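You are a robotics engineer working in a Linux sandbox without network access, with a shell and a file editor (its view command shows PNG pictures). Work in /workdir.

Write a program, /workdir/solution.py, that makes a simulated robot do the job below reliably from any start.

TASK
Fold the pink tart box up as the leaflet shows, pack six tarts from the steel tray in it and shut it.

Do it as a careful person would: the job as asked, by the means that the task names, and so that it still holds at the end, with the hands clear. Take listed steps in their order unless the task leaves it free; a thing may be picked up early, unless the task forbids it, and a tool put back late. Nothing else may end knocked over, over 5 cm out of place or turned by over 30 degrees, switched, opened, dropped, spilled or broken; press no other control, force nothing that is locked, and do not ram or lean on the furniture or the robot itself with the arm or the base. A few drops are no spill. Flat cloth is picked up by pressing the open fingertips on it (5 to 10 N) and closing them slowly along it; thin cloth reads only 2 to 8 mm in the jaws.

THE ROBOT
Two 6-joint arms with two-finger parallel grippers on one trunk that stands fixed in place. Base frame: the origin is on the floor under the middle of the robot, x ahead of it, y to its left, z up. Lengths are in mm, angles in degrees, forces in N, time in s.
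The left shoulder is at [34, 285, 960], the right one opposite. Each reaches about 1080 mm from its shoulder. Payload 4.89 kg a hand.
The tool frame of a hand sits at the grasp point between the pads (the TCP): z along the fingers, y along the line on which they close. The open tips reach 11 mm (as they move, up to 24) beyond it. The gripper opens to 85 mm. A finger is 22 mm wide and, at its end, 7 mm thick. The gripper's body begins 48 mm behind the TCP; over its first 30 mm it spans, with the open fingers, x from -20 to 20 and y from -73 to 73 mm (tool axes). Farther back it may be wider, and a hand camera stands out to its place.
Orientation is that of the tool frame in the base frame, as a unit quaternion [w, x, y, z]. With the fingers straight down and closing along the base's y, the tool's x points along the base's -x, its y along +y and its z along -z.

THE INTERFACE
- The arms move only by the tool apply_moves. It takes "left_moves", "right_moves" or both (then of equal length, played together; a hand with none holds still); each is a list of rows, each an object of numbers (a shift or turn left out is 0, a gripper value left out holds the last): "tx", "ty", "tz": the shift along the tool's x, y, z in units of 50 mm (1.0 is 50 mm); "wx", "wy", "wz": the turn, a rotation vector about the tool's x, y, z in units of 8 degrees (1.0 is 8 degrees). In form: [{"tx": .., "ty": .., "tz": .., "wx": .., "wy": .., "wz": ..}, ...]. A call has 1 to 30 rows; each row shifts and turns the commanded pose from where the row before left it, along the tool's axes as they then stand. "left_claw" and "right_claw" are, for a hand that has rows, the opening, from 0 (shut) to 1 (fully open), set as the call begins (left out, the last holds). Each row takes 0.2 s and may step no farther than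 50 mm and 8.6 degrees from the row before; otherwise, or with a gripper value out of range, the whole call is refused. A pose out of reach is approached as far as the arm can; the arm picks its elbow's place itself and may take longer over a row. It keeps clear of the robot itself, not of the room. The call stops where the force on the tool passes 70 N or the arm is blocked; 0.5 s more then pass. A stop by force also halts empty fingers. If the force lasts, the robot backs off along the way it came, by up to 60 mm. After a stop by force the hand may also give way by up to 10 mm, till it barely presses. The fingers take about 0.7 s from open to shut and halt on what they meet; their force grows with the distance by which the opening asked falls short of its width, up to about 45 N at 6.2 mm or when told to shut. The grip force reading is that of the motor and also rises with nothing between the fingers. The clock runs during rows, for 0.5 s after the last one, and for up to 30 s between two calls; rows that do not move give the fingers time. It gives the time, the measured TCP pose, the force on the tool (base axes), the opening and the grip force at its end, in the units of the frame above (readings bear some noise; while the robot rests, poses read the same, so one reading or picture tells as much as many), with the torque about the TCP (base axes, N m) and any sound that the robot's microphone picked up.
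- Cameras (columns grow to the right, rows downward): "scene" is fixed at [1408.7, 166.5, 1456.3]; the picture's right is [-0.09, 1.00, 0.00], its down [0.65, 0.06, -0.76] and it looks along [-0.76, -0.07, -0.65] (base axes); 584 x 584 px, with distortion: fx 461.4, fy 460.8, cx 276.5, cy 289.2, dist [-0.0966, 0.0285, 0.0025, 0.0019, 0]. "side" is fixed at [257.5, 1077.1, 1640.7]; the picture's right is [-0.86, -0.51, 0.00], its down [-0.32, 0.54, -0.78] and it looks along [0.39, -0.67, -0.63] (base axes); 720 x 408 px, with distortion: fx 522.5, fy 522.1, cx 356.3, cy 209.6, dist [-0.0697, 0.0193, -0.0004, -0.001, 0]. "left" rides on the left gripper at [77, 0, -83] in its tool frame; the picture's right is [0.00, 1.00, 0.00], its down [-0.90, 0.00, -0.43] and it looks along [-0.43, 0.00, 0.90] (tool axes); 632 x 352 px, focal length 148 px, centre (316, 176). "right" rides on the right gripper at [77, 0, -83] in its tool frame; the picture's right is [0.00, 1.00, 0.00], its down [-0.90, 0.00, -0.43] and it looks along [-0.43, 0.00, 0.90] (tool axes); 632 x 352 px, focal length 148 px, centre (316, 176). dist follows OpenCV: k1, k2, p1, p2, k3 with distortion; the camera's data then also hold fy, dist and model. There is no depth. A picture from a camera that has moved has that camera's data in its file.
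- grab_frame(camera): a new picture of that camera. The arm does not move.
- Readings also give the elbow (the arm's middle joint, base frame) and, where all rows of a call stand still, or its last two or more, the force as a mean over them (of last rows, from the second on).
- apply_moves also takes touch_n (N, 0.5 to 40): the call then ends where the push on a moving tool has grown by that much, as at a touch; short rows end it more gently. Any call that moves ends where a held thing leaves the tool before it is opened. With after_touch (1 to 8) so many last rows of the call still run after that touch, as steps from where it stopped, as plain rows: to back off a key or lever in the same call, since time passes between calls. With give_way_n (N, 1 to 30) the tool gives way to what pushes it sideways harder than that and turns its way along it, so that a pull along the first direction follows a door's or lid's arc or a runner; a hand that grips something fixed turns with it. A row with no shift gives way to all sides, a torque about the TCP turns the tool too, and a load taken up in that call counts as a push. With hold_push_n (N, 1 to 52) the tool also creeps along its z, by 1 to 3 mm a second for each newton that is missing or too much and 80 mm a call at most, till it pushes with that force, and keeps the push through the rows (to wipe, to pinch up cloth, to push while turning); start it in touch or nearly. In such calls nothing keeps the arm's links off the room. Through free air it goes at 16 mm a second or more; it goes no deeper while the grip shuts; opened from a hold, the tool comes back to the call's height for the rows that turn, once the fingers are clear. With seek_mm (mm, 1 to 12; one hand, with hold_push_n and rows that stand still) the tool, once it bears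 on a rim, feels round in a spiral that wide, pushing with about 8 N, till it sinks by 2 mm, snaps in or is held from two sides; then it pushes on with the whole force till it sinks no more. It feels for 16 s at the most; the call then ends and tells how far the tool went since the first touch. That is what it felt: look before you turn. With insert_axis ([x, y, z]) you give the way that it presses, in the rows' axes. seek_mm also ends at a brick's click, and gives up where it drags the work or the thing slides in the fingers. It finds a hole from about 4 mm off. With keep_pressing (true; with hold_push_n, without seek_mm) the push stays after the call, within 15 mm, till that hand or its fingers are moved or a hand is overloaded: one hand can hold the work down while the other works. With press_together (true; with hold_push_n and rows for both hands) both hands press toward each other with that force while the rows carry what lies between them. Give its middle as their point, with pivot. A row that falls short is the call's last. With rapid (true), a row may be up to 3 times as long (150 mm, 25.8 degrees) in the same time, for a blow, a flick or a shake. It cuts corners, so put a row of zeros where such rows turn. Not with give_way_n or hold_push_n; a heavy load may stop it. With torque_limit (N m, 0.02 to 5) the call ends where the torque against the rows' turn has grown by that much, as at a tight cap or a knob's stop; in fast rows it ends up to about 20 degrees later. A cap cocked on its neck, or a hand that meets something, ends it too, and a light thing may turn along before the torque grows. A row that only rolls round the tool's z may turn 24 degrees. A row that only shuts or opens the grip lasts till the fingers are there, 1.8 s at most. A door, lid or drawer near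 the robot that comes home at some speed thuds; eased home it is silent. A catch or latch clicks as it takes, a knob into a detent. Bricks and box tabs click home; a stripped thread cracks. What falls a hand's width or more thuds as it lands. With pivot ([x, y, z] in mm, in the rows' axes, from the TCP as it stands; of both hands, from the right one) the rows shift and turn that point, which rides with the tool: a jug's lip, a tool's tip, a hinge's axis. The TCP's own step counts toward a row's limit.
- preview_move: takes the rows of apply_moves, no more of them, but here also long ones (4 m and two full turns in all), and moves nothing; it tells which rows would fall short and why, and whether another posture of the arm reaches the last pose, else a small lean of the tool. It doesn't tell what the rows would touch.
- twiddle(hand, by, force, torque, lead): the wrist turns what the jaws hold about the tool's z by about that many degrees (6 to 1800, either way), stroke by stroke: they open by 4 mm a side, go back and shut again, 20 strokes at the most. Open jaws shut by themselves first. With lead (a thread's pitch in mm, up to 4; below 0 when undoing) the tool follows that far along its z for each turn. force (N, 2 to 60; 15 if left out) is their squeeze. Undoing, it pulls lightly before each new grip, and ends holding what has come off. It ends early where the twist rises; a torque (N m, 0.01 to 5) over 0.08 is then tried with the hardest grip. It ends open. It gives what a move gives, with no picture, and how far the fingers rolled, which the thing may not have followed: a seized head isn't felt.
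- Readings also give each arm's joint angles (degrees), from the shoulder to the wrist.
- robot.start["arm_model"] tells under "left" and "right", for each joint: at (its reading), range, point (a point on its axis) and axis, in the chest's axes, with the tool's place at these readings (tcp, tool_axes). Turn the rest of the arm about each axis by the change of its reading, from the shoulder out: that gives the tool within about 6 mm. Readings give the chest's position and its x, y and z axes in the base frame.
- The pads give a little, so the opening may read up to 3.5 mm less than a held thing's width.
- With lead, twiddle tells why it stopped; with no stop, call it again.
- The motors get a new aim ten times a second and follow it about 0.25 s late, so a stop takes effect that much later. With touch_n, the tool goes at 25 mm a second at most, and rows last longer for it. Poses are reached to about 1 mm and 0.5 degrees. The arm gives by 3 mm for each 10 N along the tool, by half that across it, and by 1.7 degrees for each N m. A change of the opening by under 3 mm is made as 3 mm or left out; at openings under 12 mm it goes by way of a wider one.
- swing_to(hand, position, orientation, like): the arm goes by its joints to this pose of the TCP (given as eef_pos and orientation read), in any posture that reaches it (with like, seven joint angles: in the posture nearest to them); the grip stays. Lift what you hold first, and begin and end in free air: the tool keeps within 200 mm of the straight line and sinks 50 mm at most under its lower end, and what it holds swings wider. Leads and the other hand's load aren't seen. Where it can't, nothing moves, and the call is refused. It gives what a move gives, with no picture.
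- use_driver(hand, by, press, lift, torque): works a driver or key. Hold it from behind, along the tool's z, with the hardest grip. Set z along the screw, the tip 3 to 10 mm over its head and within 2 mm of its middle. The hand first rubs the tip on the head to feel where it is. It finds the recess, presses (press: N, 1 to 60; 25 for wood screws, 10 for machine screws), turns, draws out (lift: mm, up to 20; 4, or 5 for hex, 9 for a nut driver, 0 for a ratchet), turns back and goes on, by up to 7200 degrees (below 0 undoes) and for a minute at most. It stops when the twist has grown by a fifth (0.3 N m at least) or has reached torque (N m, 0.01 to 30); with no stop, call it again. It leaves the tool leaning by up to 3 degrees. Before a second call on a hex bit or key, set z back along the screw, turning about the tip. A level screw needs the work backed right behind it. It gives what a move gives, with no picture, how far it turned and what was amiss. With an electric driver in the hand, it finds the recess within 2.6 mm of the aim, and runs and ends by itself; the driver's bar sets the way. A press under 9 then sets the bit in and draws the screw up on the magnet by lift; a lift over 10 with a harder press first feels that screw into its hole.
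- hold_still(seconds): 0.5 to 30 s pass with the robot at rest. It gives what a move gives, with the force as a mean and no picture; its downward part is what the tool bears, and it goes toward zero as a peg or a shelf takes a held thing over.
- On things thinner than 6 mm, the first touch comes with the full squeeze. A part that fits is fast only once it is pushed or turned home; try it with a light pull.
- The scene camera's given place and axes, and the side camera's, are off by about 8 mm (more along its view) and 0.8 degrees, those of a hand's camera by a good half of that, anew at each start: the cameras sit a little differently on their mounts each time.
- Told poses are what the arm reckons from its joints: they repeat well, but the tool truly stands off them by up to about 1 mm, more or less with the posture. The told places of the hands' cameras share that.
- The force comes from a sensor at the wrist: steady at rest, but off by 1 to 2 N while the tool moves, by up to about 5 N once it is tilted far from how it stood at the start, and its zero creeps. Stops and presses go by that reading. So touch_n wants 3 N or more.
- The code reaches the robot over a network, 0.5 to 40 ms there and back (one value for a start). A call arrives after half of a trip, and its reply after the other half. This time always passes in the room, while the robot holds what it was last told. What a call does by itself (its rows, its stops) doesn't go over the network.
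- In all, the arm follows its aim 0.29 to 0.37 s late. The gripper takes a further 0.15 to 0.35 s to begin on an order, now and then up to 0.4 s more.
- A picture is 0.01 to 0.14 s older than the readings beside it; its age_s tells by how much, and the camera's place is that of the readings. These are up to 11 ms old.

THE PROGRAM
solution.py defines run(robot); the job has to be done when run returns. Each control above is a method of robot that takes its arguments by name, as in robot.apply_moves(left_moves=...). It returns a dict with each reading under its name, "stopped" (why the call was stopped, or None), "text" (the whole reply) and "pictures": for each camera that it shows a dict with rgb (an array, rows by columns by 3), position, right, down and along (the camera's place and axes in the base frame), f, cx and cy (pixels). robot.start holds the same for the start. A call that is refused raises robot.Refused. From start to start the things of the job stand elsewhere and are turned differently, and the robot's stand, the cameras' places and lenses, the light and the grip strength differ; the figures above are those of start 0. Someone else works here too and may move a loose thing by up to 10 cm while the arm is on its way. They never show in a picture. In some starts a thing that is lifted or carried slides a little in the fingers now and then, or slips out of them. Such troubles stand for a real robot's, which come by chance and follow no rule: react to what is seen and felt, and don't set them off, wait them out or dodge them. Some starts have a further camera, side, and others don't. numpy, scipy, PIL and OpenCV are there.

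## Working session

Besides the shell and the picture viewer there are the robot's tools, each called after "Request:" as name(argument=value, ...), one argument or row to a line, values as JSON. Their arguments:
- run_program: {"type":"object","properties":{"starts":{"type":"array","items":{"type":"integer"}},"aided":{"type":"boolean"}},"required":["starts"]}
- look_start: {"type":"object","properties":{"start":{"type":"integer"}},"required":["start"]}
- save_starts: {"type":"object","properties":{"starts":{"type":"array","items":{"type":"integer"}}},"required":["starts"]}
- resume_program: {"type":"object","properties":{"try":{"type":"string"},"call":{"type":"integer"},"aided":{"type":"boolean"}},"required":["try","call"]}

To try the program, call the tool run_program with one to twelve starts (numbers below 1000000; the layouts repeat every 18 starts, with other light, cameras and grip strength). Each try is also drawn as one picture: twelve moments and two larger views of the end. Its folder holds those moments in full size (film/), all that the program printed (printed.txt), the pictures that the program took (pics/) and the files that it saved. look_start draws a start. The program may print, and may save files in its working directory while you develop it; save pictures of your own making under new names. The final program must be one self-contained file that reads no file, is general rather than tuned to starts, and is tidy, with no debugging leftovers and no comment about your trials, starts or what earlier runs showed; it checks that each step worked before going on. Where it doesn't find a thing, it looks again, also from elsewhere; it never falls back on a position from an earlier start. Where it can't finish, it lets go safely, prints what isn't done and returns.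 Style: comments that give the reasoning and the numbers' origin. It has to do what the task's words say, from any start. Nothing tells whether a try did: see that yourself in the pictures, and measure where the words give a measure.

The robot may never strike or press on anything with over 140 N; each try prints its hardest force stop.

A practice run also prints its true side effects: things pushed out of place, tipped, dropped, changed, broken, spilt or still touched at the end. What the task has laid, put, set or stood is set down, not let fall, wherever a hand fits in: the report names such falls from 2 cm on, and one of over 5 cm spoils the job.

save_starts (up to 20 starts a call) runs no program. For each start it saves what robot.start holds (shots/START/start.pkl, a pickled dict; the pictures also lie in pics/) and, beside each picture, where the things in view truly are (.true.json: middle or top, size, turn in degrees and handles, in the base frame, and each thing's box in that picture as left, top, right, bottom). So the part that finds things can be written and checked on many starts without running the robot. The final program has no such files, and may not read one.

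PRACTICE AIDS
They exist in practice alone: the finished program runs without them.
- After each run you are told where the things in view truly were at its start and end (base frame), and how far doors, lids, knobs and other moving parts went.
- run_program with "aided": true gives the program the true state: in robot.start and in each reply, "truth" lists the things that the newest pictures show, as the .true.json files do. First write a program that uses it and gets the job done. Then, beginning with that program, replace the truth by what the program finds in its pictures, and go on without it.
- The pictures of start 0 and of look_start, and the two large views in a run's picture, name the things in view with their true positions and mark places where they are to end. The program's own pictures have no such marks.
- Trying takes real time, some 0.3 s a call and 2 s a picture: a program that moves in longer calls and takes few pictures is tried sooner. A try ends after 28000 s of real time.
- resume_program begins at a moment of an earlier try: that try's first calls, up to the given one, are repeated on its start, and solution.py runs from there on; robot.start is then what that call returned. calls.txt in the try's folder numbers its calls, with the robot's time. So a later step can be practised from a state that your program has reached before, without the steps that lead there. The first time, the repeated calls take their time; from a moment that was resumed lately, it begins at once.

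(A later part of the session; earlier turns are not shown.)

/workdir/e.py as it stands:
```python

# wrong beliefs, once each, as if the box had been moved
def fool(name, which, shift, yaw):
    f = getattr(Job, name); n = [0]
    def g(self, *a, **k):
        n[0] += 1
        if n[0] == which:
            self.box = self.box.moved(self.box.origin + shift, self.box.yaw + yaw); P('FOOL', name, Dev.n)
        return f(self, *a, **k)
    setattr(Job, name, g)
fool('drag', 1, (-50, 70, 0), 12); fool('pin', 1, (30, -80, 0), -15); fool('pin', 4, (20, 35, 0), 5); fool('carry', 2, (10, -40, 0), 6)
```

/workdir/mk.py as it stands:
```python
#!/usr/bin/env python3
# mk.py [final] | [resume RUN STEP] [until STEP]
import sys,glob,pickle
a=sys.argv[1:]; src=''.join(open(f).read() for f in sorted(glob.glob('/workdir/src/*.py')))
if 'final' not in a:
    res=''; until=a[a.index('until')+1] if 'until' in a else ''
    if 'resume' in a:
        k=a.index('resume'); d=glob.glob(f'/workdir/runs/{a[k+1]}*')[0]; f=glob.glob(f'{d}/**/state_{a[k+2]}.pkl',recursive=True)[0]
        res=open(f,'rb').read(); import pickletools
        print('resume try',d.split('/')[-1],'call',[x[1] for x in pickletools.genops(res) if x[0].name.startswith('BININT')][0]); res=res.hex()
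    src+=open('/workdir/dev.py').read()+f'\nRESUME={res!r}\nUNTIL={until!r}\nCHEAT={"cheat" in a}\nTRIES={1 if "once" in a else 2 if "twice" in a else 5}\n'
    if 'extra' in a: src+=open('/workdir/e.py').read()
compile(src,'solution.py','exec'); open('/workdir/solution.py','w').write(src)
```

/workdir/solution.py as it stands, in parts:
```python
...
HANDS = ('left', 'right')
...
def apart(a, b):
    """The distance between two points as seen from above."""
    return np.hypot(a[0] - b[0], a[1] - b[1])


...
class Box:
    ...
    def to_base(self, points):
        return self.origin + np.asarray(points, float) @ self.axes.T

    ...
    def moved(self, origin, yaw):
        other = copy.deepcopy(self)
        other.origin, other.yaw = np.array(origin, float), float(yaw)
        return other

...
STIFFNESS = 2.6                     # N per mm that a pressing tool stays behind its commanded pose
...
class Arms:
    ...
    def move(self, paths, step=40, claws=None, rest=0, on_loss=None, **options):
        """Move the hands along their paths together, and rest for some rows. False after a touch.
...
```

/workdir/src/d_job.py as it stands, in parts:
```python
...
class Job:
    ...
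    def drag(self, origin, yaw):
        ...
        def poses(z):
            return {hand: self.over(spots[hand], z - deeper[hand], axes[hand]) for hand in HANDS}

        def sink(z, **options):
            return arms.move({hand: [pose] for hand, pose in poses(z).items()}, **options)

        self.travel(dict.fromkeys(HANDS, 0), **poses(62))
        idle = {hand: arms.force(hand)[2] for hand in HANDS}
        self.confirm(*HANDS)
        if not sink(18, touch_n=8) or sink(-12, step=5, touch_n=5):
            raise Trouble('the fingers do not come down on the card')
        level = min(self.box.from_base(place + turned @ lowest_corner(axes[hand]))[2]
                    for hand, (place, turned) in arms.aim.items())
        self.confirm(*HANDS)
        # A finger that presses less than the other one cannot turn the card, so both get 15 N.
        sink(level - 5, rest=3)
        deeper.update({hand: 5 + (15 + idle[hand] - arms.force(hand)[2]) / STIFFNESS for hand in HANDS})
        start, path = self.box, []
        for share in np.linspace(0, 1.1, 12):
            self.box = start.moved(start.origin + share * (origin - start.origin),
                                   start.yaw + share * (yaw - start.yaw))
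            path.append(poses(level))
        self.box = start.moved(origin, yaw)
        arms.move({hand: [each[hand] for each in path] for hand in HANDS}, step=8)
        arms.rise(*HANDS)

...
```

```bash
cd /workdir; for d in runs/071_*; do echo $d; grep -E "drag|sink|see#|==" $d/detail.txt | cut -c1-120; done
```

```text
runs/071_start110
== find_things #0 t=0.0 [750. 100. 740.] 0.0
== get_ready #0 t=0.0 [714.8 113.7 738.6] 18.1
#3 9.0 drag:802 l[ 0 194 65]F[ 0 0 -0]w0 r[-16 -94 65]F[ 1 -0 -1]w0 
#6 11.6 drag:805 l[ 1 193 21]F[ 1 1 -1]w0 r[-15 -94 21]F[ 1 -0 -2]w0 
#7 13.2 drag:805 l[ 1 193 6]F[1 1 1]w0 r[-15 -94 6]F[ 0 -1 -1]w0 STOP 5 the force on 
#10 14.8 drag:811 l[ 0 193 4]F[ 1 -2 10]w0 r[-15 -94 4]F[-1 -1 5]w0 
#11 20.1 drag:819 l[ -4 196 4]F[ 5 2 14]w0 r[-27 -92 4]F[ 7 -4 10]w0 
#12 21.6 drag:820 l[ -7 195 58]F[-0 1 -1]w0 r[-30 -91 58]F[ 1 -0 -2]w0 
 see#15 q0.96 1s err[ 0.7 1.5 -3.9] 0.3
#18 34.9 drag:802 l[ 1 194 65]F[-1 1 -1]w0 r[-15 -95 63]F[ 1 -0 -2]w0 
#21 37.4 drag:805 l[ 0 193 21]F[0 1 0]w0 r[-16 -94 21]F[ 1 -0 -1]w0 
#22 38.9 drag:805 l[ -0 193 8]F[0 1 2]w0 r[-15 -94 8]F[ 1 0 -1]w0 STOP 5 the force on 
#25 40.5 drag:811 l[ -0 194 7]F[-3 0 13]w0 r[-15 -94 7]F[-2 -3 7]w0 
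#26 43.6 drag:819 l[ -0 194 7]F[-4 1 15]w0 r[-12 -94 7]F[ 7 -1 9]w0 
#27 45.1 drag:820 l[ 0 194 62]F[0 1 0]w0 r[-16 -93 60]F[ 1 -0 -2]w0 
 see#30 q0.96 1s err[ 1.2 1.6 -4.4] 0.5
== fold_sides #48 t=78.9 [598.9 128.2 739.6] 1.4
runs/071_start112
== find_things #0 t=0.0 [750. 100. 740.] 0.0
== get_ready #0 t=0.0 [815.8 299.2 738.2] -20.9
#3 9.1 drag:802 l[ 0 194 65]F[-1 1 0]w0 r[-15 -94 65]F[1 0 0]w0 
#6 11.6 drag:805 l[ 0 194 21]F[-1 1 0]w0 r[-15 -93 22]F[1 0 1]w0 
#7 13.2 drag:805 l[ 0 193 6]F[-1 1 0]w0 r[-15 -93 6]F[1 1 2]w0 STOP 5 the force on 
 see#15 q0.97 1s err[ 0.4 -1.3 -2.6] 0.1
#18 32.6 drag:802 l[ 1 194 65]F[-1 1 -0]w0 r[-16 -94 65]F[1 0 1]w0 
#21 35.1 drag:805 l[ -1 194 20]F[-1 1 0]w0 r[-15 -94 21]F[ 1 -0 0]w0 
#22 36.6 drag:805 l[ -1 194 7]F[-1 1 2]w0 r[-15 -94 7]F[0 1 2]w0 STOP 5 the force on 
#25 38.1 drag:811 l[ -1 194 6]F[-4 2 9]w0 r[-15 -94 6]F[-0 -1 8]w0 
#26 44.8 drag:819 l[ 10 193 5]F[ 6 1 15]w0 r[-10 -95 6]F[ 5 -1 12]w0 
#27 46.3 drag:819 l[-15 195 6]F[ 6 3 14]w0 r[-20 -95 6]F[ 5 -3 11]w0 
#28 47.8 drag:820 l[-18 193 59]F[-1 1 -0]w0 r[-23 -94 58]F[ 1 -0 0]w0 
 see#31 q0.95 1s err[-0.5 -2.8 -3.3] -0.1
#34 61.0 drag:802 l[ -0 193 65]F[-1 1 1]w0 r[-14 -94 64]F[ 1 -0 0]w0 
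#37 63.5 drag:805 l[ 0 194 21]F[-1 1 1]w0 r[-14 -94 21]F[ 0 -0 0]w0 
#38 65.0 drag:805 l[ 1 193 7]F[-1 1 2]w0 r[-14 -93 7]F[ 1 -0 2]w0 STOP 5 the force on 
#41 66.6 drag:811 l[ 1 194 6]F[-1 -2 10]w0 r[-14 -94 7]F[2 1 8]w0 
#42 69.6 drag:819 l[ 1 195 6]F[ 5 4 12]w0 r[-16 -92 6]F[-3 4 13]w0 
#43 71.1 drag:820 l[ -2 193 60]F[-1 1 0]w0 r[-15 -95 60]F[0 0 0]w0 
 see#46 q0.96 1s err[ 0.8 -3.2 -3.9] 0.2
== fold_sides #64 t=104.3 [698. 293.1 739.2] -0.6
runs/071_start116
== find_things #0 t=0.0 [750. 100. 740.] 0.0
== get_ready #0 t=0.0 [723.7 31.2 743.7] 16.8
#3 8.3 drag:802 l[ -1 194 65]F[ 1 -1 0]w0 r[-15 -94 66]F[ 0 -1 2]w0 
#6 10.8 drag:805 l[ 0 193 21]F[1 0 1]w0 r[-15 -94 21]F[ 1 -1 2]w0 
#7 12.6 drag:805 l[ 0 193 0]F[ 1 -1 2]w0 r[-15 -94 -0]F[ 2 -1 4]w0 STOP 6 the force on 
#10 14.1 drag:811 l[ 0 194 -1]F[-2 0 12]w0 r[-15 -94 -1]F[ 0 -2 11]w0 
#11 20.8 drag:819 l[ 4 190 -1]F[ 3 -4 15]w0 r[ -6 -98 -1]F[ 6 -5 13]w0 
#12 22.2 drag:819 l[ -6 203 -1]F[ 4 -5 16]w0 r[-27 -84 -1]F[ 6 -4 12]w0 
#13 23.7 drag:820 l[ -8 204 53]F[ 0 -0 0]w0 r[-30 -82 53]F[ 1 -0 1]w0 
 see#16 q0.93 1s err[-0.3 1.7 3.3] -0.2
#19 36.8 drag:802 l[ 0 194 65]F[ 1 -0 0]w0 r[-15 -93 66]F[ 2 -1 2]w0 
#22 39.3 drag:805 l[ 0 193 21]F[1 0 0]w0 r[-15 -94 22]F[ 1 -0 2]w0 
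#23 41.0 drag:805 l[ 1 193 1]F[ 1 -1 2]w0 r[-15 -94 0]F[ 2 -0 2]w0 STOP 6 the force on 
#26 42.6 drag:811 l[ 1 193 -0]F[ 3 -4 13]w0 r[-14 -94 -1]F[-0 -1 10]w0 
#27 45.6 drag:819 l[ 2 193 -0]F[ 1 -5 16]w0 r[-11 -94 -1]F[ 7 -3 12]w0 
#28 47.1 drag:820 l[ -0 194 54]F[0 0 0]w0 r[-15 -94 52]F[ 1 -0 1]w0 
 see#31 q0.95 1s err[-0.4 0.9 3.3] -0.5
== fold_sides #49 t=80.4 [593.8 127.5 739.9] 0.8
```

```bash
cd /workdir; python3 - <<'E'
p='src/d_job.py'
s=open(p).read()
a=s.index("        # A finger that presses less than the other one")
b=s.index("        arms.move({hand: [each[hand] for each in path]")
new='''        # The finger with the longer way has to turn the card against the other's friction too,
        # so it presses harder: 18 N against as little as 10 N.
        start, goal, path = self.box, self.box.moved(origin, yaw), []
        ways = np.array([apart(start.to_base([*spot, 0]), goal.to_base([*spot, 0])) for spot in spots.values()])
        sink(level - 5, rest=3)
        for hand, force in zip(HANDS, 10 + 8 * ways / ways.max()):
            deeper[hand] = 5 + (force + idle[hand] - arms.force(hand)[2]) / STIFFNESS
        for share in np.linspace(0, 1.1, 12):
            self.box = start.moved(start.origin + share * (origin - start.origin),
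                                   start.yaw + share * (yaw - start.yaw))
            path.append(poses(level))
        self.box = goal
'''
s=s[:a]+new+s[b:]
open(p,'w').write(s)
E
python3 mk.py until fold_sides; sed -n '/def drag/,/def edge_at/p' solution.py
```

```text
    def drag(self, origin, yaw):
        """Slide the blank with two fingers; they slip by a tenth, so they go that much further."""
        arms, flat, deeper = self.arms, self.box.angles['near side'] < 15, dict.fromkeys(HANDS, 0)
        spots = {'left': (0, 200), 'right': (-15, -100) if flat else (0, 10)}   # far apart, on flat card
        axes = {hand: self.reaching(hand, [*spots[hand], 90], 0, lean) for hand, lean in zip(HANDS, (-25, 25))}

        def poses(z):
            return {hand: self.over(spots[hand], z - deeper[hand], axes[hand]) for hand in HANDS}

        def sink(z, **options):
            return arms.move({hand: [pose] for hand, pose in poses(z).items()}, **options)

        self.travel(dict.fromkeys(HANDS, 0), **poses(62))
        idle = {hand: arms.force(hand)[2] for hand in HANDS}
        self.confirm(*HANDS)
        if not sink(18, touch_n=8) or sink(-12, step=5, touch_n=5):
            raise Trouble('the fingers do not come down on the card')
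        level = min(self.box.from_base(place + turned @ lowest_corner(axes[hand]))[2]
                    for hand, (place, turned) in arms.aim.items())
        self.confirm(*HANDS)
        # The finger with the longer way has to turn the card against the other's friction too,
        # so it presses harder: 18 N against as little as 10 N.
        start, goal, path = self.box, self.box.moved(origin, yaw), []
        ways = np.array([apart(start.to_base([*spot, 0]), goal.to_base([*spot, 0])) for spot in spots.values()])
        sink(level - 5, rest=3)
        for hand, force in zip(HANDS, 10 + 8 * ways / ways.max()):
            deeper[hand] = 5 + (force + idle[hand] - arms.force(hand)[2]) / STIFFNESS
        for share in np.linspace(0, 1.1, 12):
            self.box = start.moved(start.origin + share * (origin - start.origin),
                                   start.yaw + share * (yaw - start.yaw))
            path.append(poses(level))
        self.box = goal
        arms.move({hand: [each[hand] for each in path] for hand in HANDS}, step=8)
        arms.rise(*HANDS)

    def edge_at(self, y):
```

Request:
run_program(
  starts=[110,114],
  aided=true,
)

```text
start 110: the program ran to its end; ended at 79 s after 48 calls; force stops 0; side effects: none; picture: runs/072_start110/film.png
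truly, at the start (base frame, mm): pink tart box middle [714.0, 113.0, 741.0], turned 18.0 degrees; tart middle [783.0, -249.0, 754.0], turned 111.0 degrees; pink tart box inside top [713.0, 114.0, 742.0], turned 18.0 degrees; tart middle [623.0, -323.0, 754.0], turned 180.0 degrees; tart middle [701.0, -326.0, 754.0], turned 134.0 degrees; tart middle [780.0, -328.0, 754.0], turned 88.0 degrees; tart middle [704.0, -246.0, 754.0], turned 157.0 degrees; tart middle [625.0, -243.0, 754.0], turned -157.0 degrees; pink tart box left side middle [592.0, 74.0, 741.0], turned to 0.0 degrees (shut 90.0, open 0.0); pink tart box left front ear middle [623.0, -23.0, 741.0], turned to -0.0 degrees (shut 90.0, open 0.0); pink tart box left back ear middle [561.0, 170.0, 741.0], turned to 0.0 degrees (shut 90.0, open 0.0); pink tart box front wall middle [745.0, 15.0, 741.0], turned to -0.0 degrees (shut 90.0, open 0.0); pink tart box back wall middle [683.0, 210.0, 741.0], turned to -0.0 degrees (shut 90.0, open 0.0); pink tart box wall top middle [753.0, -12.0, 741.0], turned to -0.0 degrees (shut 90.0, open 0.0); pink tart box left lid wing middle [540.0, 270.0, 741.0], turned to 0.0 degrees (shut 90.0, open 0.0); steel tray middle [703.0, -286.0, 746.0], turned 88.0 degrees
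truly, at the end (base frame, mm): pink tart box middle [597.0, 129.0, 741.0], turned 1.0 degrees; tart middle [783.0, -249.0, 754.0], turned 111.0 degrees; pink tart box inside top [597.0, 130.0, 743.0], turned 1.0 degrees; tart middle [623.0, -323.0, 754.0], turned 180.0 degrees; tart middle [701.0, -326.0, 754.0], turned 134.0 degrees; tart middle [780.0, -328.0, 754.0], turned 88.0 degrees; tart middle [704.0, -246.0, 754.0], turned 157.0 degrees; tart middle [625.0, -243.0, 754.0], turned -157.0 degrees; pink tart box front wall middle [599.0, 27.0, 741.0], turned to 0.0 degrees (shut 90.0, open 0.0); pink tart box wall top middle [599.0, -2.0, 741.0], turned to 0.1 degrees (shut 90.0, open 0.0); pink tart box lid flap middle [593.0, 421.0, 741.0], turned to 0.0 degrees (shut 90.0, open 0.0); pink tart box inner wall middle [600.0, -31.0, 741.0], turned to -0.0 degrees (shut 90.0, open 0.0); pink tart box left front ear middle [471.0, 25.0, 741.0], turned to 0.0 degrees (shut 90.0, open 0.0); pink tart box left side middle [470.0, 127.0, 741.0], turned to 0.0 degrees (shut 90.0, open 0.0); pink tart box lid middle [594.0, 328.0, 741.0], turned to 0.0 degrees (shut 90.0, open 0.0); pink tart box right front ear middle [726.0, 29.0, 741.0], turned to 0.0 degrees (shut 90.0, open 0.0)
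truly, parts that move: pink tart box left side turns from 90 (shut) to 0 (open) degrees: 0 at the start, 0 to 0 on the way, 0 at the end; pink tart box left front ear turns from 90 (shut) to 0 (open) degrees: -0 at the start, -0 to -0 on the way, 0 at the end; pink tart box left back ear turns from 90 (shut) to 0 (open) degrees: 0 at the start, 0 to 0 on the way, -0 at the end; pink tart box front wall turns from 90 (shut) to 0 (open) degrees: -0 at the start, -0 to -0 on the way, 0 at the end; pink tart box back wall turns from 90 (shut) to 0 (open) degrees: -0 at the start, -0 to -0 on the way, -0 at the end; pink tart box wall top turns from 90 (shut) to 0 (open) degrees: -0 at the start, -0 to 0.1 on the way, 0.1 at the end; pink tart box left lid wing turns from 90 (shut) to 0 (open) degrees: 0 at the start, 0 to 0 on the way, 0 at the end; pink tart box inner wall turns from 90 (shut) to 0 (open) degrees: -0 at the start, -0 to -0 on the way, -0 at the end
end clicks 0 bw=0 lid=0 flap=0 nw=0 fw=0

start 114: the program ran to its end; ended at 104 s after 60 calls; force stops 0; side effects: none; picture: runs/072_start114/film.png
truly, at the start (base frame, mm): pink tart box middle [777.0, 85.0, 741.0], turned 22.0 degrees; tart middle [756.0, -310.0, 754.0], turned -52.0 degrees; pink tart box inside top [777.0, 86.0, 742.0], turned 22.0 degrees; tart middle [812.0, -212.0, 754.0], turned -29.0 degrees; tart middle [735.0, -233.0, 754.0], turned -75.0 degrees; tart middle [833.0, -289.0, 754.0], turned -6.0 degrees; tart middle [888.0, -191.0, 754.0], turned 17.0 degrees; tart middle [909.0, -269.0, 754.0], turned 40.0 degrees; pink tart box left back ear middle [622.0, 132.0, 741.0], turned to 0.0 degrees (shut 90.0, open 0.0); pink tart box left lid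 wing middle [594.0, 230.0, 741.0], turned to 0.0 degrees (shut 90.0, open 0.0); pink tart box left side middle [659.0, 38.0, 741.0], turned to 0.0 degrees (shut 90.0, open 0.0); pink tart box back wall middle [740.0, 179.0, 741.0], turned to -0.0 degrees (shut 90.0, open 0.0); pink tart box lid middle [704.0, 270.0, 741.0], turned to 0.0 degrees (shut 90.0, open 0.0); pink tart box lid flap middle [670.0, 357.0, 741.0], turned to 0.0 degrees (shut 90.0, open 0.0); pink tart box left front ear middle [696.0, -57.0, 741.0], turned to -0.0 degrees (shut 90.0, open 0.0); steel tray middle [822.0, -251.0, 746.0], turned -75.0 degrees
truly, at the end (base frame, mm): pink tart box middle [640.0, 132.0, 741.0], turned 1.0 degrees; tart middle [756.0, -310.0, 754.0], turned -52.0 degrees; pink tart box inside top [640.0, 133.0, 743.0], turned 1.0 degrees; tart middle [812.0, -212.0, 754.0], turned -29.0 degrees; tart middle [735.0, -233.0, 754.0], turned -75.0 degrees; tart middle [833.0, -289.0, 754.0], turned -6.0 degrees; tart middle [888.0, -191.0, 754.0], turned 17.0 degrees; tart middle [909.0, -269.0, 754.0], turned 40.0 degrees; pink tart box front wall middle [641.0, 30.0, 741.0], turned to 0.0 degrees (shut 90.0, open 0.0); pink tart box wall top middle [642.0, 1.0, 741.0], turned to 0.1 degrees (shut 90.0, open 0.0); pink tart box inner wall middle [642.0, -28.0, 741.0], turned to -0.0 degrees (shut 90.0, open 0.0); pink tart box lid flap middle [637.0, 425.0, 741.0], turned to 0.0 degrees (shut 90.0, open 0.0); pink tart box left front ear middle [514.0, 28.0, 741.0], turned to 0.1 degrees (shut 90.0, open 0.0); pink tart box left side middle [513.0, 130.0, 741.0], turned to 0.1 degrees (shut 90.0, open 0.0); pink tart box lid middle [638.0, 331.0, 741.0], turned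 to 0.0 degrees (shut 90.0, open 0.0); pink tart box right front ear middle [769.0, 31.0, 741.0], turned to 0.0 degrees (shut 90.0, open 0.0)
truly, parts that move: pink tart box left back ear turns from 90 (shut) to 0 (open) degrees: 0 at the start, 0 to 0 on the way, -0 at the end; pink tart box left lid wing turns from 90 (shut) to 0 (open) degrees: 0 at the start, 0 to 0.1 on the way, 0.1 at the end; pink tart box left side turns from 90 (shut) to 0 (open) degrees: 0 at the start, 0 to 0.1 on the way, 0.1 at the end; pink tart box back wall turns from 90 (shut) to 0 (open) degrees: -0 at the start, -0.1 to -0 on the way, -0 at the end; pink tart box lid turns from 90 (shut) to 0 (open) degrees: 0 at the start, 0 to 0 on the way, 0 at the end; pink tart box lid flap turns from 90 (shut) to 0 (open) degrees: 0 at the start, 0 to 0 on the way, 0 at the end; pink tart box left front ear turns from 90 (shut) to 0 (open) degrees: -0 at the start, -0 to 0.1 on the way, 0.1 at the end; pink tart box inner wall turns from 90 (shut) to 0 (open) degrees: -0 at the start, -0 to -0 on the way, -0 at the end
 confirm#5 unmoved:725 gain2832
TROUBLE #5 the box has been moved get_ready:874 bring_to_edge:851
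Trouble: the box has been moved.
end clicks 0 bw=0 lid=0 flap=0 nw=0 fw=0
```

```bash
cd /workdir; for d in runs/072_*; do echo $d; grep -E "drag:8[12]|see#|==" $d/detail.txt | cut -c1-120; done
```

```text
runs/072_start110
== find_things #0 t=0.0 [750. 100. 740.] 0.0
== get_ready #0 t=0.0 [714.8 113.7 738.6] 18.1
#10 14.8 drag:814 l[ 0 193 5]F[-1 -3 12]w0 r[-15 -95 4]F[-1 -3 6]w0 
#11 20.1 drag:822 l[ -4 197 4]F[ 4 2 14]w0 r[-26 -92 4]F[ 8 -4 13]w0 
#12 21.6 drag:823 l[ -6 196 60]F[-0 1 -1]w0 r[-30 -91 56]F[ 1 -1 -2]w0 
 see#15 q0.95 1s err[ 1.1 1.1 -3.9] -0.3
#25 40.5 drag:814 l[ 0 194 7]F[-3 0 13]w0 r[-15 -93 7]F[-2 -3 8]w0 
#26 43.6 drag:822 l[ 1 194 7]F[-4 1 11]w0 r[-11 -94 7]F[ 9 -1 11]w0 
#27 45.1 drag:823 l[ 1 194 63]F[-0 1 -0]w0 r[-16 -93 59]F[ 1 -1 -2]w0 
 see#30 q0.96 1s err[ 1.2 1.6 -4.3] -0.1
== fold_sides #48 t=78.9 [597. 128.4 739.2] 0.7
runs/072_start114
== find_things #0 t=0.0 [750. 100. 740.] 0.0
== get_ready #0 t=0.0 [772.1 89.4 741.2] 22.1
 see#11 q0.96 1s err[-1.3 -2.7 0.5] -0.2
#21 36.2 drag:814 l[ -0 194 2]F[-1 1 9]w0 r[-15 -93 2]F[-3 1 8]w0 
#22 42.9 drag:822 l[ 4 191 2]F[ 5 -1 16]w0 r[ -5 -98 2]F[ 5 -4 15]w0 
#23 44.4 drag:822 l[ -4 198 2]F[ 4 -1 17]w0 r[-28 -91 2]F[ 6 -5 16]w0 
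#24 45.9 drag:823 l[ -7 198 56]F[1 1 1]w0 r[-33 -89 54]F[-1 0 -1]w0 
 see#27 q0.95 1s err[-3.3 -1.3 0.4] -0.0
#37 65.2 drag:814 l[ 0 193 2]F[ 0 0 12]w0 r[-15 -94 3]F[-1 -1 8]w0 
#38 68.3 drag:822 l[ 0 193 2]F[-3 -2 16]w0 r[-11 -95 2]F[ 6 -3 14]w0 
#39 69.8 drag:823 l[ 1 194 57]F[1 1 2]w0 r[-16 -92 54]F[-1 0 -1]w0 
 see#42 q0.95 1s err[-2.8 -2.1 0.6] -0.1
== fold_sides #60 t=103.6 [639.2 130.7 740.7] 0.7
```

```bash
cd /workdir && python3 mk.py final && cp solution.py final_v3.py && python3 -m pyflakes solution.py; wc solution.py; diff final_v2.py final_v3.py
```

```text
 1323  8790 69078 solution.py
592c592,593
< TART_GRIP = 42                      # this opening squeezes a tart with 1.5 N, five times its weight
---
> TART_GRIP = 44                      # squeezes a tart with 1 N, three times its weight; the jaws may
>                                     # overshoot by 3 mm as they close, and pastry breaks at 39
791c792
<         flat = self.box.angles['near side'] < 15
---
>         arms, flat, deeper = self.arms, self.box.angles['near side'] < 15, dict.fromkeys(HANDS, 0)
796c797
<             return {hand: self.over(spots[hand], z, axes[hand]) for hand in HANDS}
---
>             return {hand: self.over(spots[hand], z - deeper[hand], axes[hand]) for hand in HANDS}
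799c800
<             return self.arms.move({hand: [pose] for hand, pose in poses(z).items()}, **options)
---
>             return arms.move({hand: [pose] for hand, pose in poses(z).items()}, **options)
801a803
>         idle = {hand: arms.force(hand)[2] for hand in HANDS}
806c808
<                     for hand, (place, turned) in self.arms.aim.items())
---
>                     for hand, (place, turned) in arms.aim.items())
808c810,816
<         start, path = self.box, []
---
>         # The finger with the longer way has to turn the card against the other's friction too,
>         # so it presses harder: 18 N against as little as 10 N.
>         start, goal, path = self.box, self.box.moved(origin, yaw), []
>         ways = np.array([apart(start.to_base([*spot, 0]), goal.to_base([*spot, 0])) for spot in spots.values()])
>         sink(level - 5, rest=3)
>         for hand, force in zip(HANDS, 10 + 8 * ways / ways.max()):
>             deeper[hand] = 5 + (force + idle[hand] - arms.force(hand)[2]) / STIFFNESS
812,815c820,823
<             path.append(poses(level - 6))               # 6 mm deeper than the touch: about 12 N
<         self.box = start.moved(origin, yaw)
<         self.arms.move({hand: [each[hand] for each in path] for hand in HANDS}, step=8)
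<         self.arms.rise(*HANDS)
---
>             path.append(poses(level))
>         self.box = goal
>         arms.move({hand: [each[hand] for each in path] for hand in HANDS}, step=8)
>         arms.rise(*HANDS)
1046a1055
>         # Folding and friction change the force by up to 12 N or so; 20 N mean a jam.
1048c1057
<             (43, 50), (43, 35), (43, 20), (42, 8), (39, 0))), step=10, touch_n=12)
---
>             (43, 50), (43, 35), (43, 20), (42, 8), (39, 0))), step=10, touch_n=20)
1051c1060
<                                        claw=32, step=8, touch_n=15)):
---
>                                        claw=32, step=8, touch_n=20)):
1152a1162,1169
>         def felt():
>             """Whether the jaws squeeze something: the mean of a few noisy readings is 0.1 N if they don't."""
>             forces = []
>             for _ in range(4):
>                 arms.call('hold_still', seconds=0.5)
>                 forces.append(arms.now['right_gripper_force'])
>             return np.mean(forces) > 0.25
> 
1158c1175
<             if held is None and arms.now['right_gripper_force'] < 0.45:     # empty jaws read up to 0.3 N
---
>             if held is None and not felt():
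python3.13: No module named pyflakes
```

```bash
cd /workdir && sed -n 1,420p solution.py
```

```text
"""Fold the pink tart box as the leaflet shows, pack six tarts from the tray in it and shut it.

The blank is slid to the table's edge, where fingers can get under it. One hand pins it while the
other folds; each crease is taken well past square, because card springs back. The creases of the
wall's top, the wings and the flap are broken on the table just before their wall goes up, since a
standing wall would give way instead. After each step the hands' cameras measure the box by fitting
a hinged model of it to its silhouette, and a step that has not worked is done again.

Lengths are in mm, angles in degrees, forces in N. "Picture n" is a step of the leaflet.
"""
import copy
import functools
import itertools
import re

import cv2
import numpy as np
from scipy.optimize import least_squares
from scipy.spatial.transform import Rotation

HANDS = ('left', 'right')
UP = np.array([0., 0., 1.])
DOWN = np.diag([-1., 1., -1.])      # tool axes with the fingers down, closing along y


class Trouble(Exception):
    """A step that could not be made to work."""


def sind(angle):
    return np.sin(np.radians(angle))


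def cosd(angle):
    return np.cos(np.radians(angle))


def rot(axis, angle):
    """Rotation by degrees about 'x', 'y', 'z' or a unit vector."""
    axis = np.eye(3)['xyz'.index(axis)] if isinstance(axis, str) else np.asarray(axis, float)
    return Rotation.from_rotvec(np.radians(angle) * axis).as_matrix()


def apart(a, b):
    """The distance between two points as seen from above."""
    return np.hypot(a[0] - b[0], a[1] - b[1])


def unit(vectors):
    return vectors / np.maximum(np.linalg.norm(vectors, axis=-1, keepdims=True), 1e-9)


# ---------------------------------------------------------------------------------- the box
# Box frame: origin under the middle of the base, +y towards the lid, +x away from the robot.
# The sizes are those of the flat blank, measured in pictures of it.

CARD = 2.0                          # thickness
SIDE_X, SIDE = 101.0, 53.0          # crease and height of a side
EAR_Y = 72.8                        # creases of the ears
WALL_Y, WALL = 75.6, 52.6           # creases and height of the front and the back wall
TOP, INNER = 5.6, 51.5              # the front wall's top strip and its inner wall
LID_X, LID = 97.0, 142.5            # half width and depth of the lid
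WING, FLAP = 45.5, 45.8             # the lid's side wings and its front flap
LID_Y = WALL_Y + WALL               # creases of the lid and of the flap
FLAP_Y = LID_Y + LID
FRONT_Y = -WALL_Y + TOP / 2         # middle of the finished, double front wall
NEAR_FAR = (('near', -1), ('far', 1))


def blank_panels():
    """name -> (parent, point on the crease, direction from it to the free edge, outline)."""
    def strip(x0, y0, y1, x1=None):
        return [(-x0, y0), (x0, y0), (x1 or x0, y1), (-(x1 or x0), y1)]

    top_y = -LID_Y - TOP
    panels = {
        'base': (None, None, None, strip(SIDE_X, -WALL_Y, WALL_Y)),
        'front wall': ('base', (0, -WALL_Y), (0, -1), strip(SIDE_X, -WALL_Y, -LID_Y)),
        'wall top': ('front wall', (0, -LID_Y), (0, -1), strip(SIDE_X, -LID_Y, top_y)),
        'inner wall': ('wall top', (0, top_y), (0, -1), strip(99, top_y, top_y - INNER, 96)),
        'back wall': ('base', (0, WALL_Y), (0, 1), strip(SIDE_X, WALL_Y, LID_Y)),
        'lid': ('back wall', (0, LID_Y), (0, 1), strip(LID_X, LID_Y, FLAP_Y)),
        'flap': ('lid', (0, FLAP_Y), (0, 1), strip(93.5, FLAP_Y, FLAP_Y + FLAP, 81.5))}
    edge, tip = SIDE_X + SIDE, LID_X + WING
    side = [(SIDE_X, -EAR_Y), (edge, -EAR_Y), (edge, EAR_Y), (SIDE_X, EAR_Y)]
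    ear = [(103, EAR_Y), (152.5, EAR_Y), (152.5, 112), (143, 132.2), (103, 132.2)]
    wing = [(LID_X, 134), (117, 144.5), (132, 161), (tip, 185), (tip, 248.5), (LID_X, 266.5)]
    tab = np.add([(38, 0), (76, 0), (74, -3), (40, -3)], (0, top_y - INNER))
    for name, sx in NEAR_FAR:
        panels[f'{name} tab'] = ('inner wall', (0, top_y - INNER), (0, -1), np.multiply(tab, (sx, 1)))
        panels[f'{name} side'] = ('base', (sx * SIDE_X, 0), (sx, 0), np.multiply(side, (sx, 1)))
        panels[f'{name} wing'] = ('lid', (sx * LID_X, 0), (sx, 0), np.multiply(wing, (sx, 1)))
        for end, sy in (('front', -1), ('back', 1)):
            panels[f'{name} {end} ear'] = (f'{name} side', (0, sy * EAR_Y), (0, sy),
                                           np.multiply(ear, (sx, sy)))
    return {name: (*rest, np.array(outline, float)) for name, (*rest, outline) in panels.items()}


def rim_points(spacing=5):
    """Points along the panels' outlines: the panel's number, the point, its edge's direction."""
    rows = []
    for number, (*_, outline) in enumerate(PANELS.values()):
        for a, b in zip(outline, np.roll(outline, -1, 0)):
            count = int(np.linalg.norm(b - a) / spacing)
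            rows += [(number, *(a + (b - a) * k / count), CARD / 2, *unit(b - a), 0)
                     for k in range(1, count)]
    rows = np.array(rows)
    return rows[:, 0].astype(int), rows[:, 1:4], rows[:, 4:]


PANELS = blank_panels()
RIM_PANEL, RIM_POINT, RIM_ALONG = rim_points()


class Box:
    """Where the box is (origin, yaw) and how far each crease is folded."""

    def __init__(self, origin, yaw):
        self.origin, self.yaw = np.array(origin, float), float(yaw)
        self.angles = dict.fromkeys(list(PANELS)[1:], 0.)

    @property
    def axes(self):
        return rot('z', self.yaw)

    def to_base(self, points):
        return self.origin + np.asarray(points, float) @ self.axes.T

    def from_base(self, points):
        return (np.asarray(points, float) - self.origin) @ self.axes

    def moved(self, origin, yaw):
        other = copy.deepcopy(self)
        other.origin, other.yaw = np.array(origin, float), float(yaw)
        return other

    def folded(self, angles):
        other = copy.deepcopy(self)
        other.angles.update(angles)
        return other

    def distance(self, other):
        """About how far the card has moved between two poses; a degree moves a corner by 2 mm."""
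        return apart(self.origin, other.origin) + 2 * abs(self.yaw - other.yaw)

    def frames(self):
        """Turn and shift of each panel, from the flat blank to the base frame."""
        frames = {}
        for name, (parent, crease, out, _) in PANELS.items():
            if parent is None:
                frames[name] = self.axes, self.origin
                continue
            turn, shift = frames[parent]
            fold, pivot = rot([out[1], -out[0], 0], self.angles[name]), np.r_[crease, CARD / 2]
            frames[name] = turn @ fold, shift + turn @ (pivot - fold @ pivot)
        return tuple(np.array(part) for part in zip(*frames.values()))

    def place(self, panels, points):
        """Points of the flat blank, each on its panel, in the base frame."""
        turns, shifts = self.frames()
        return np.einsum('nij,nj->ni', turns[panels], points) + shifts[panels]

    def faces(self):
        """The corners of both faces of each panel in the base frame."""
        return [np.array([[x, y, z] for z in (0, CARD) for x, y in outline]) @ turn.T + shift
                for turn, shift, (*_, outline) in zip(*self.frames(), PANELS.values())]


# ---------------------------------------------------------------------------------- seeing

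NEAREST = 15                        # mm; whatever is closer to the lens is left out
# The right half of the open gripper as its own camera sees it, in pixels from the middle column.
GRIPPER = np.array([(0, 268), (58, 268), (46, 222), (48, 196), (68, 196), (108, 240), (160, 246), (270, 352)])


class View:
    """A picture of a hand's camera, and what each of its pixels shows."""

    def __init__(self, hand, picture, mounts, jaws_open=True):
        self.hand, self.f = hand, picture['f']
        self.middle = np.array([picture['cx'], picture['cy']]) - 0.5
        self.told = (np.array(picture['position'], float),
                     np.array([picture[axis] for axis in ('right', 'down', 'along')], float).T)
        self.remount(mounts[hand] if mounts else np.zeros(6))
        self.rgb = cv2.GaussianBlur(picture['rgb'].astype(np.float32), (0, 0), 0.6) + 3     # never black
        red, green, blue = cv2.split(self.rgb)
        self.redness, self.blueness = np.log(red / green), np.log(blue / green)
        # Colour ratios hold in light and shade. Pink card has as much blue as green (-0.07), less
        # only where the red floor lights it; wood (-0.55) and floor have far less. The tray is not
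        # red, the dark robot a little (0.3), card in shade more (0.5). Glare bleaches card to white.
        pink = self.blueness > np.minimum(-0.28, 0.22 - self.redness)
        self.ground = ~pink & (red > 30)
        bright = red / np.percentile(red, 95)
        card = pink & (self.redness < 0.8) & (bright > 0.15) & (
            (self.redness > np.where(bright > 0.33, 0.17, 0.36)) | (red > 245))
        # 1 is card, -1 is not, 0 may be hidden card: both hands stay below the picture's row 190.
        self.kind = card.astype(np.float32) - (self.ground | (~card & (np.arange(len(red))[:, None] < 190)))
        cv2.fillPoly(self.kind, [np.r_[GRIPPER, GRIPPER[::-1] * (-1, 1)] + (red.shape[1] // 2, 0)], 0)
        self.kind[190:] *= jaws_open

    def remount(self, mount):
        """Correct the told camera pose by a turn (degrees) and a shift in its own axes."""
        place, axes = self.told
        self.place = place + axes @ mount[3:]
        self.axes = axes @ Rotation.from_rotvec(np.radians(mount[:3])).as_matrix()

    def project(self, points):
        """Pixels of points; far outside the picture for those behind the lens."""
        local = (points - self.place) @ self.axes
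        pixels = self.middle + self.f * local[..., :2] / np.maximum(local[..., 2:], NEAREST)
        return np.where(local[..., 2:] > NEAREST, pixels, -999.)

    @staticmethod
    def sample(image, pixels):
        """The image at pixels (rows by columns by 2), 0 outside it."""
        return cv2.remap(image, pixels.astype(np.float32), None, cv2.INTER_LINEAR)

    def silhouette(self, box):
        """The pixels that the box covers."""
        mask = np.zeros(self.kind.shape, np.uint8)
        for corners in box.faces():
            local = (corners - self.place) @ self.axes
            ahead = local[:, 2] > NEAREST
            cuts = [a + (b - a) * (NEAREST - a[2]) / (b[2] - a[2])
                    for a in local[ahead] for b in local[~ahead]]
            local = np.array([*local[ahead], *cuts])
            if len(local):
                pixels = self.middle + self.f * local[:, :2] / local[:, 2:]
                cv2.fillConvexPoly(mask, cv2.convexHull((pixels * 16).astype(np.int32)), 1, shift=4)
        return mask.astype(np.float32)

    def agreement(self, box):
        """Card pixels less ground pixels within the box's silhouette."""
        return float((self.silhouette(box) * self.kind).sum())


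class Edges:
    """Points on the box's silhouette in one view, matched to card-to-ground steps in it."""

    def __init__(self, view, box, reach):
        self.view = view
        turns, _ = box.frames()
        points = box.place(RIM_PANEL, RIM_POINT)
        along = np.einsum('nij,nj->ni', turns[RIM_PANEL], RIM_ALONG)
        pixels = view.project(points)
        normals = unit((view.project(points + along) - pixels)[:, ::-1] * (1, -1))
        # Either face of the card may make the silhouette, on either side of the edge.
        to_face = view.project(points + turns[RIM_PANEL][:, :, 2] * CARD / 2) - pixels
        index, normals = np.tile(np.arange(len(points)), 2), np.r_[normals, -normals]
        face = np.sign((to_face[index] * normals).sum(1))
        pixels = pixels[index] + face[:, None] * to_face[index]
        cover = view.sample(view.silhouette(box) + 1, self.ray(pixels, normals, [-2, 2, 4]))
        outer = (cover[:, 0] > 1.7) & (abs(cover[:, 1:] - 1) < 0.3).all(1)
        index, pixels, normals, face = index[outer], pixels[outer], normals[outer], face[outer]
        offset, found, self.sides = self.steps(pixels, normals, reach)
        self.panels = RIM_PANEL[index[found]]
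        self.points = (RIM_POINT[index] + face[:, None] * [0, 0, CARD / 2])[found]
        self.normals = normals[found]
        self.targets = (pixels + normals * offset[:, None])[found]

    @staticmethod
    def ray(pixels, normals, offsets):
        return pixels[:, None] + normals[:, None] * np.asarray(offsets, float)[..., None]

    def steps(self, pixels, normals, reach):
        """Offset of the step along each normal; whether there is one; what lies 3 pixels in and out."""
        if not len(pixels):
            return np.zeros(0), np.zeros(0, bool), np.zeros((0, 2))
        view, offsets = self.view, np.arange(-reach, reach + 0.1, 0.5)
        kind = view.sample(view.kind, self.ray(pixels, normals, np.arange(-reach - 3, reach + 3.1, 0.5)))
        count = len(offsets)
        inside = sum(kind[:, k:k + count] for k in range(4)) / 4
        outside = sum(kind[:, k:k + count] for k in range(9, 13)) / 4
        step = inside - outside
        offset = offsets[np.argmax(step - 0.01 * abs(offsets), 1)]
        # Unmix each pixel across the step into the colours on its two sides: the card's share
        # adds up to the step's place, whatever the blur and the shadow along the edge.
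        for _ in range(2):
            colours = view.sample(view.rgb, self.ray(pixels, normals, offset[:, None] + np.arange(-3, 3.1, 0.5)))
            ends = np.stack([colours[:, :2].mean(1), colours[:, -2:].mean(1)], 1)
            shares = np.maximum(colours[:, 2:-2] @ np.linalg.pinv(ends), 1e-6)
            offset = offset - 2.25 + 0.5 * (shares[..., 0] / shares.sum(2)).sum(1)
        return offset, (step.max(1) > 1.5) & (abs(offset) < reach + 1), kind[:, [count // 2, count // 2 + 12]]

    def errors(self, box):
        """Distance in pixels of the model's edge points from their steps."""
        pixels = self.view.project(box.place(self.panels, self.points))
        return ((pixels - self.targets) * self.normals).sum(1)


def fit_box(box, views, creases=(), mounts=None, reaches=(8, 4, 2)):
    """Adjust the box's pose and the named creases to the silhouettes in the views.

    With mounts the table's height is adjusted too, and these corrections of the cameras, in place.
    Returns the box and the share of its visible silhouette that fits.
    """
    hands = sorted({view.hand for view in views}) if mounts else []
    # Weak priors keep what the views don't show where it was: 5 mm, 2 and 5 degrees for
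    # place, yaw and creases, and the stated 0.5 degrees and 5 mm for a camera's mount. The
    # last value is how far blur widens the card, in pixels.
    spread = np.r_[5, 5, 5 if mounts else 1e-3, 2, [5] * len(creases), [.5, .5, .5, 5, 5, 5] * len(hands), .2]
    values = np.r_[box.origin, box.yaw, [box.angles[name] for name in creases],
                   np.ravel([mounts[hand] for hand in hands]), 0]
    prior = values.copy()
    prior[4 + len(creases):] = 0

    def unpack(values):
        fitted = box.moved(values[:3], values[3])
        fitted.angles.update(zip(creases, values[4:]))
        for hand, mount in zip(hands, values[4 + len(creases):-1].reshape(-1, 6)):
            mounts[hand] = mount.copy()
        for view in views if mounts else ():
            view.remount(mounts[view.hand])
        return fitted

    def errors(scaled):
        values = prior + scaled * spread
        fitted = unpack(values)
        return np.concatenate([(each.errors(fitted) + values[-1]) / 0.5 for each in edges] + [scaled])

    for reach in reaches:
        edges = [Edges(view, unpack(values), reach) for view in views]
        values = prior + spread * least_squares(errors, (values - prior) / spread, loss='soft_l1',
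                                                max_nfev=12).x
    fitted = unpack(values)
    sides = np.concatenate([Edges(view, fitted, 1).sides for view in views])
    return fitted, (sides * (1, -1) > 0.7).all(1).sum() / ((abs(sides) > 0.7).all(1).sum() + 10)


def search_box(box, views, xs, ys, yaws):
    """The pose, out of a grid round the box's own, that puts most of its edge points on card.

    The points are taken 8 mm inside the edges, which is half a step of the coarsest grid.
    """
    inner = np.array([PANELS[name][3].mean(0) for name in PANELS])[RIM_PANEL]
    points = np.c_[RIM_POINT[:, :2] + 8 * unit(inner - RIM_POINT[:, :2]), RIM_POINT[:, 2]]
    points = box.from_base(box.place(RIM_PANEL, points))[::4]
    origins = box.origin + np.array([[x, y, 0] for x in xs for y in ys])
    scores = np.array([sum(view.sample(view.kind, view.project(
        origins[:, None] + points @ rot('z', box.yaw + yaw).T)).mean(1) for view in views) for yaw in yaws])
    turn, place = np.unravel_index(scores.argmax(), scores.shape)
    return box.moved(origins[place], box.yaw + yaws[turn])


def best_of(box, others, views):
    """Of the other boxes, the one that covers most card and least ground.

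    The box itself is kept unless that one is better by 120 pixels, a speck of glare or shadow:
    a panel that leans in, for one, is not to be told from the card behind it.
    """
    def agreement(box):
        return sum(view.agreement(box) for view in views)

    best = max(others, key=agreement)
    return best if agreement(best) > agreement(box) + 120 else box


def search_creases(box, views, names):
    """The box with these creases at their likeliest angles; an ear may be bent backwards."""
    ranges = [range(-54, 91, 12) if name.endswith(' ear') else range(0, 121, 8) for name in names]
    return best_of(box, (box.folded(dict(zip(names, angles))) for angles in itertools.product(*ranges)), views)


def level_grid(xs, ys, z):
    return np.stack(np.broadcast_arrays(xs[:, None], ys[None], z), -1)


def find_table_edge(views, box):
    """Slope and offset of the line x(y) where the red floor ends and the table begins."""
    xs, ys = box.origin[0] + np.arange(-380., 60), box.origin[1] + np.arange(-450., 500, 10)
    points = []
    for view in views:
        pixels = view.project(level_grid(xs, ys, box.origin[2]))
        # Look for 15 mm of floor and 15 mm of wood with a blurred gap of 9 mm between them; the step
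        # lies where the green is halfway from one to the other.
        floor, wood, green = (view.sample(image.astype(np.float32), pixels).T for image in (
            view.ground & (view.redness > 0.7), view.ground & (view.redness < 0.55), view.rgb[..., 1]))
        for y, is_floor, is_wood, values in zip(ys, floor, wood, green):
            step = np.convolve(is_floor, np.ones(15), 'valid')[:-24] + np.convolve(
                is_wood, np.ones(15), 'valid')[24:]
            if step.max() > 29:
                first = int(np.median(np.flatnonzero(step > 29))) + 10
                across = values[first:first + 19]
                if across[-1] > 1.3 * across[0]:
                    shares = np.clip((across[-1] - across) / (across[-1] - across[0]), 0, 1)
                    points.append((xs[first] - 0.5 + shares.sum(), y))
    if len(points) < 20:
        raise Trouble("the table's edge is not to be seen")
    x, y = np.transpose(points)
    return least_squares(lambda line: np.polyval(line, y) - x, [0, np.median(x)], loss='cauchy').x


def find_tarts(view, middle, span):
    """The tarts within span of middle, whose z is the level of their tops; the clearest first.

    A tart is a disc of jam, 19 mm in radius, with a yellow rim on all sides. Red and blue over
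    green add up to -0.3 on pastry and to 0.3 or more on jam; glare and blur may leave only a third
    of that contrast. Jam, even in deep shade, has far more blue (-0.4) than the red floor (-1.3).
    """
    steps = np.arange(-span - 25., span + 26)
    grid = level_grid(middle[0] + steps, middle[1] + steps, middle[2])
    pixels = view.project(grid)
    x, y = np.mgrid[-25:26, -25:26]
    radius = np.hypot(x, y)

    def mean(image, inner, outer, sector=True):
        ring = (np.clip(np.minimum(radius - inner, outer - radius) + 0.5, 0, 1) * sector).astype(np.float32)
        return cv2.filter2D(image, -1, ring / ring.sum())

    redness, blueness = view.sample(view.redness, pixels), view.sample(view.blueness, pixels)
    jam = np.minimum(redness + blueness, 0.3)
    rim = np.max([mean(jam, 19.5, 24, way > 0.8 * radius) for way in (x, -x, y, -y)], 0)
    likely = (mean(jam, -1, 15) - rim > 0.15) & (mean(redness, -1, 15) > 0.28) & (mean(blueness, -1, 13) > -0.7)
    score = likely * (mean(jam, 13, 18) - mean(jam, 19, 23))
    tarts = []
    while score.max() > 0.2:
        tarts.append(grid.reshape(-1, 3)[score.argmax()])
        score[np.linalg.norm(grid - tarts[-1], axis=2) < 44] = 0    # tarts are 48 mm wide
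    return [tart for tart in tarts if np.linalg.norm(tart - middle) <= span]
```

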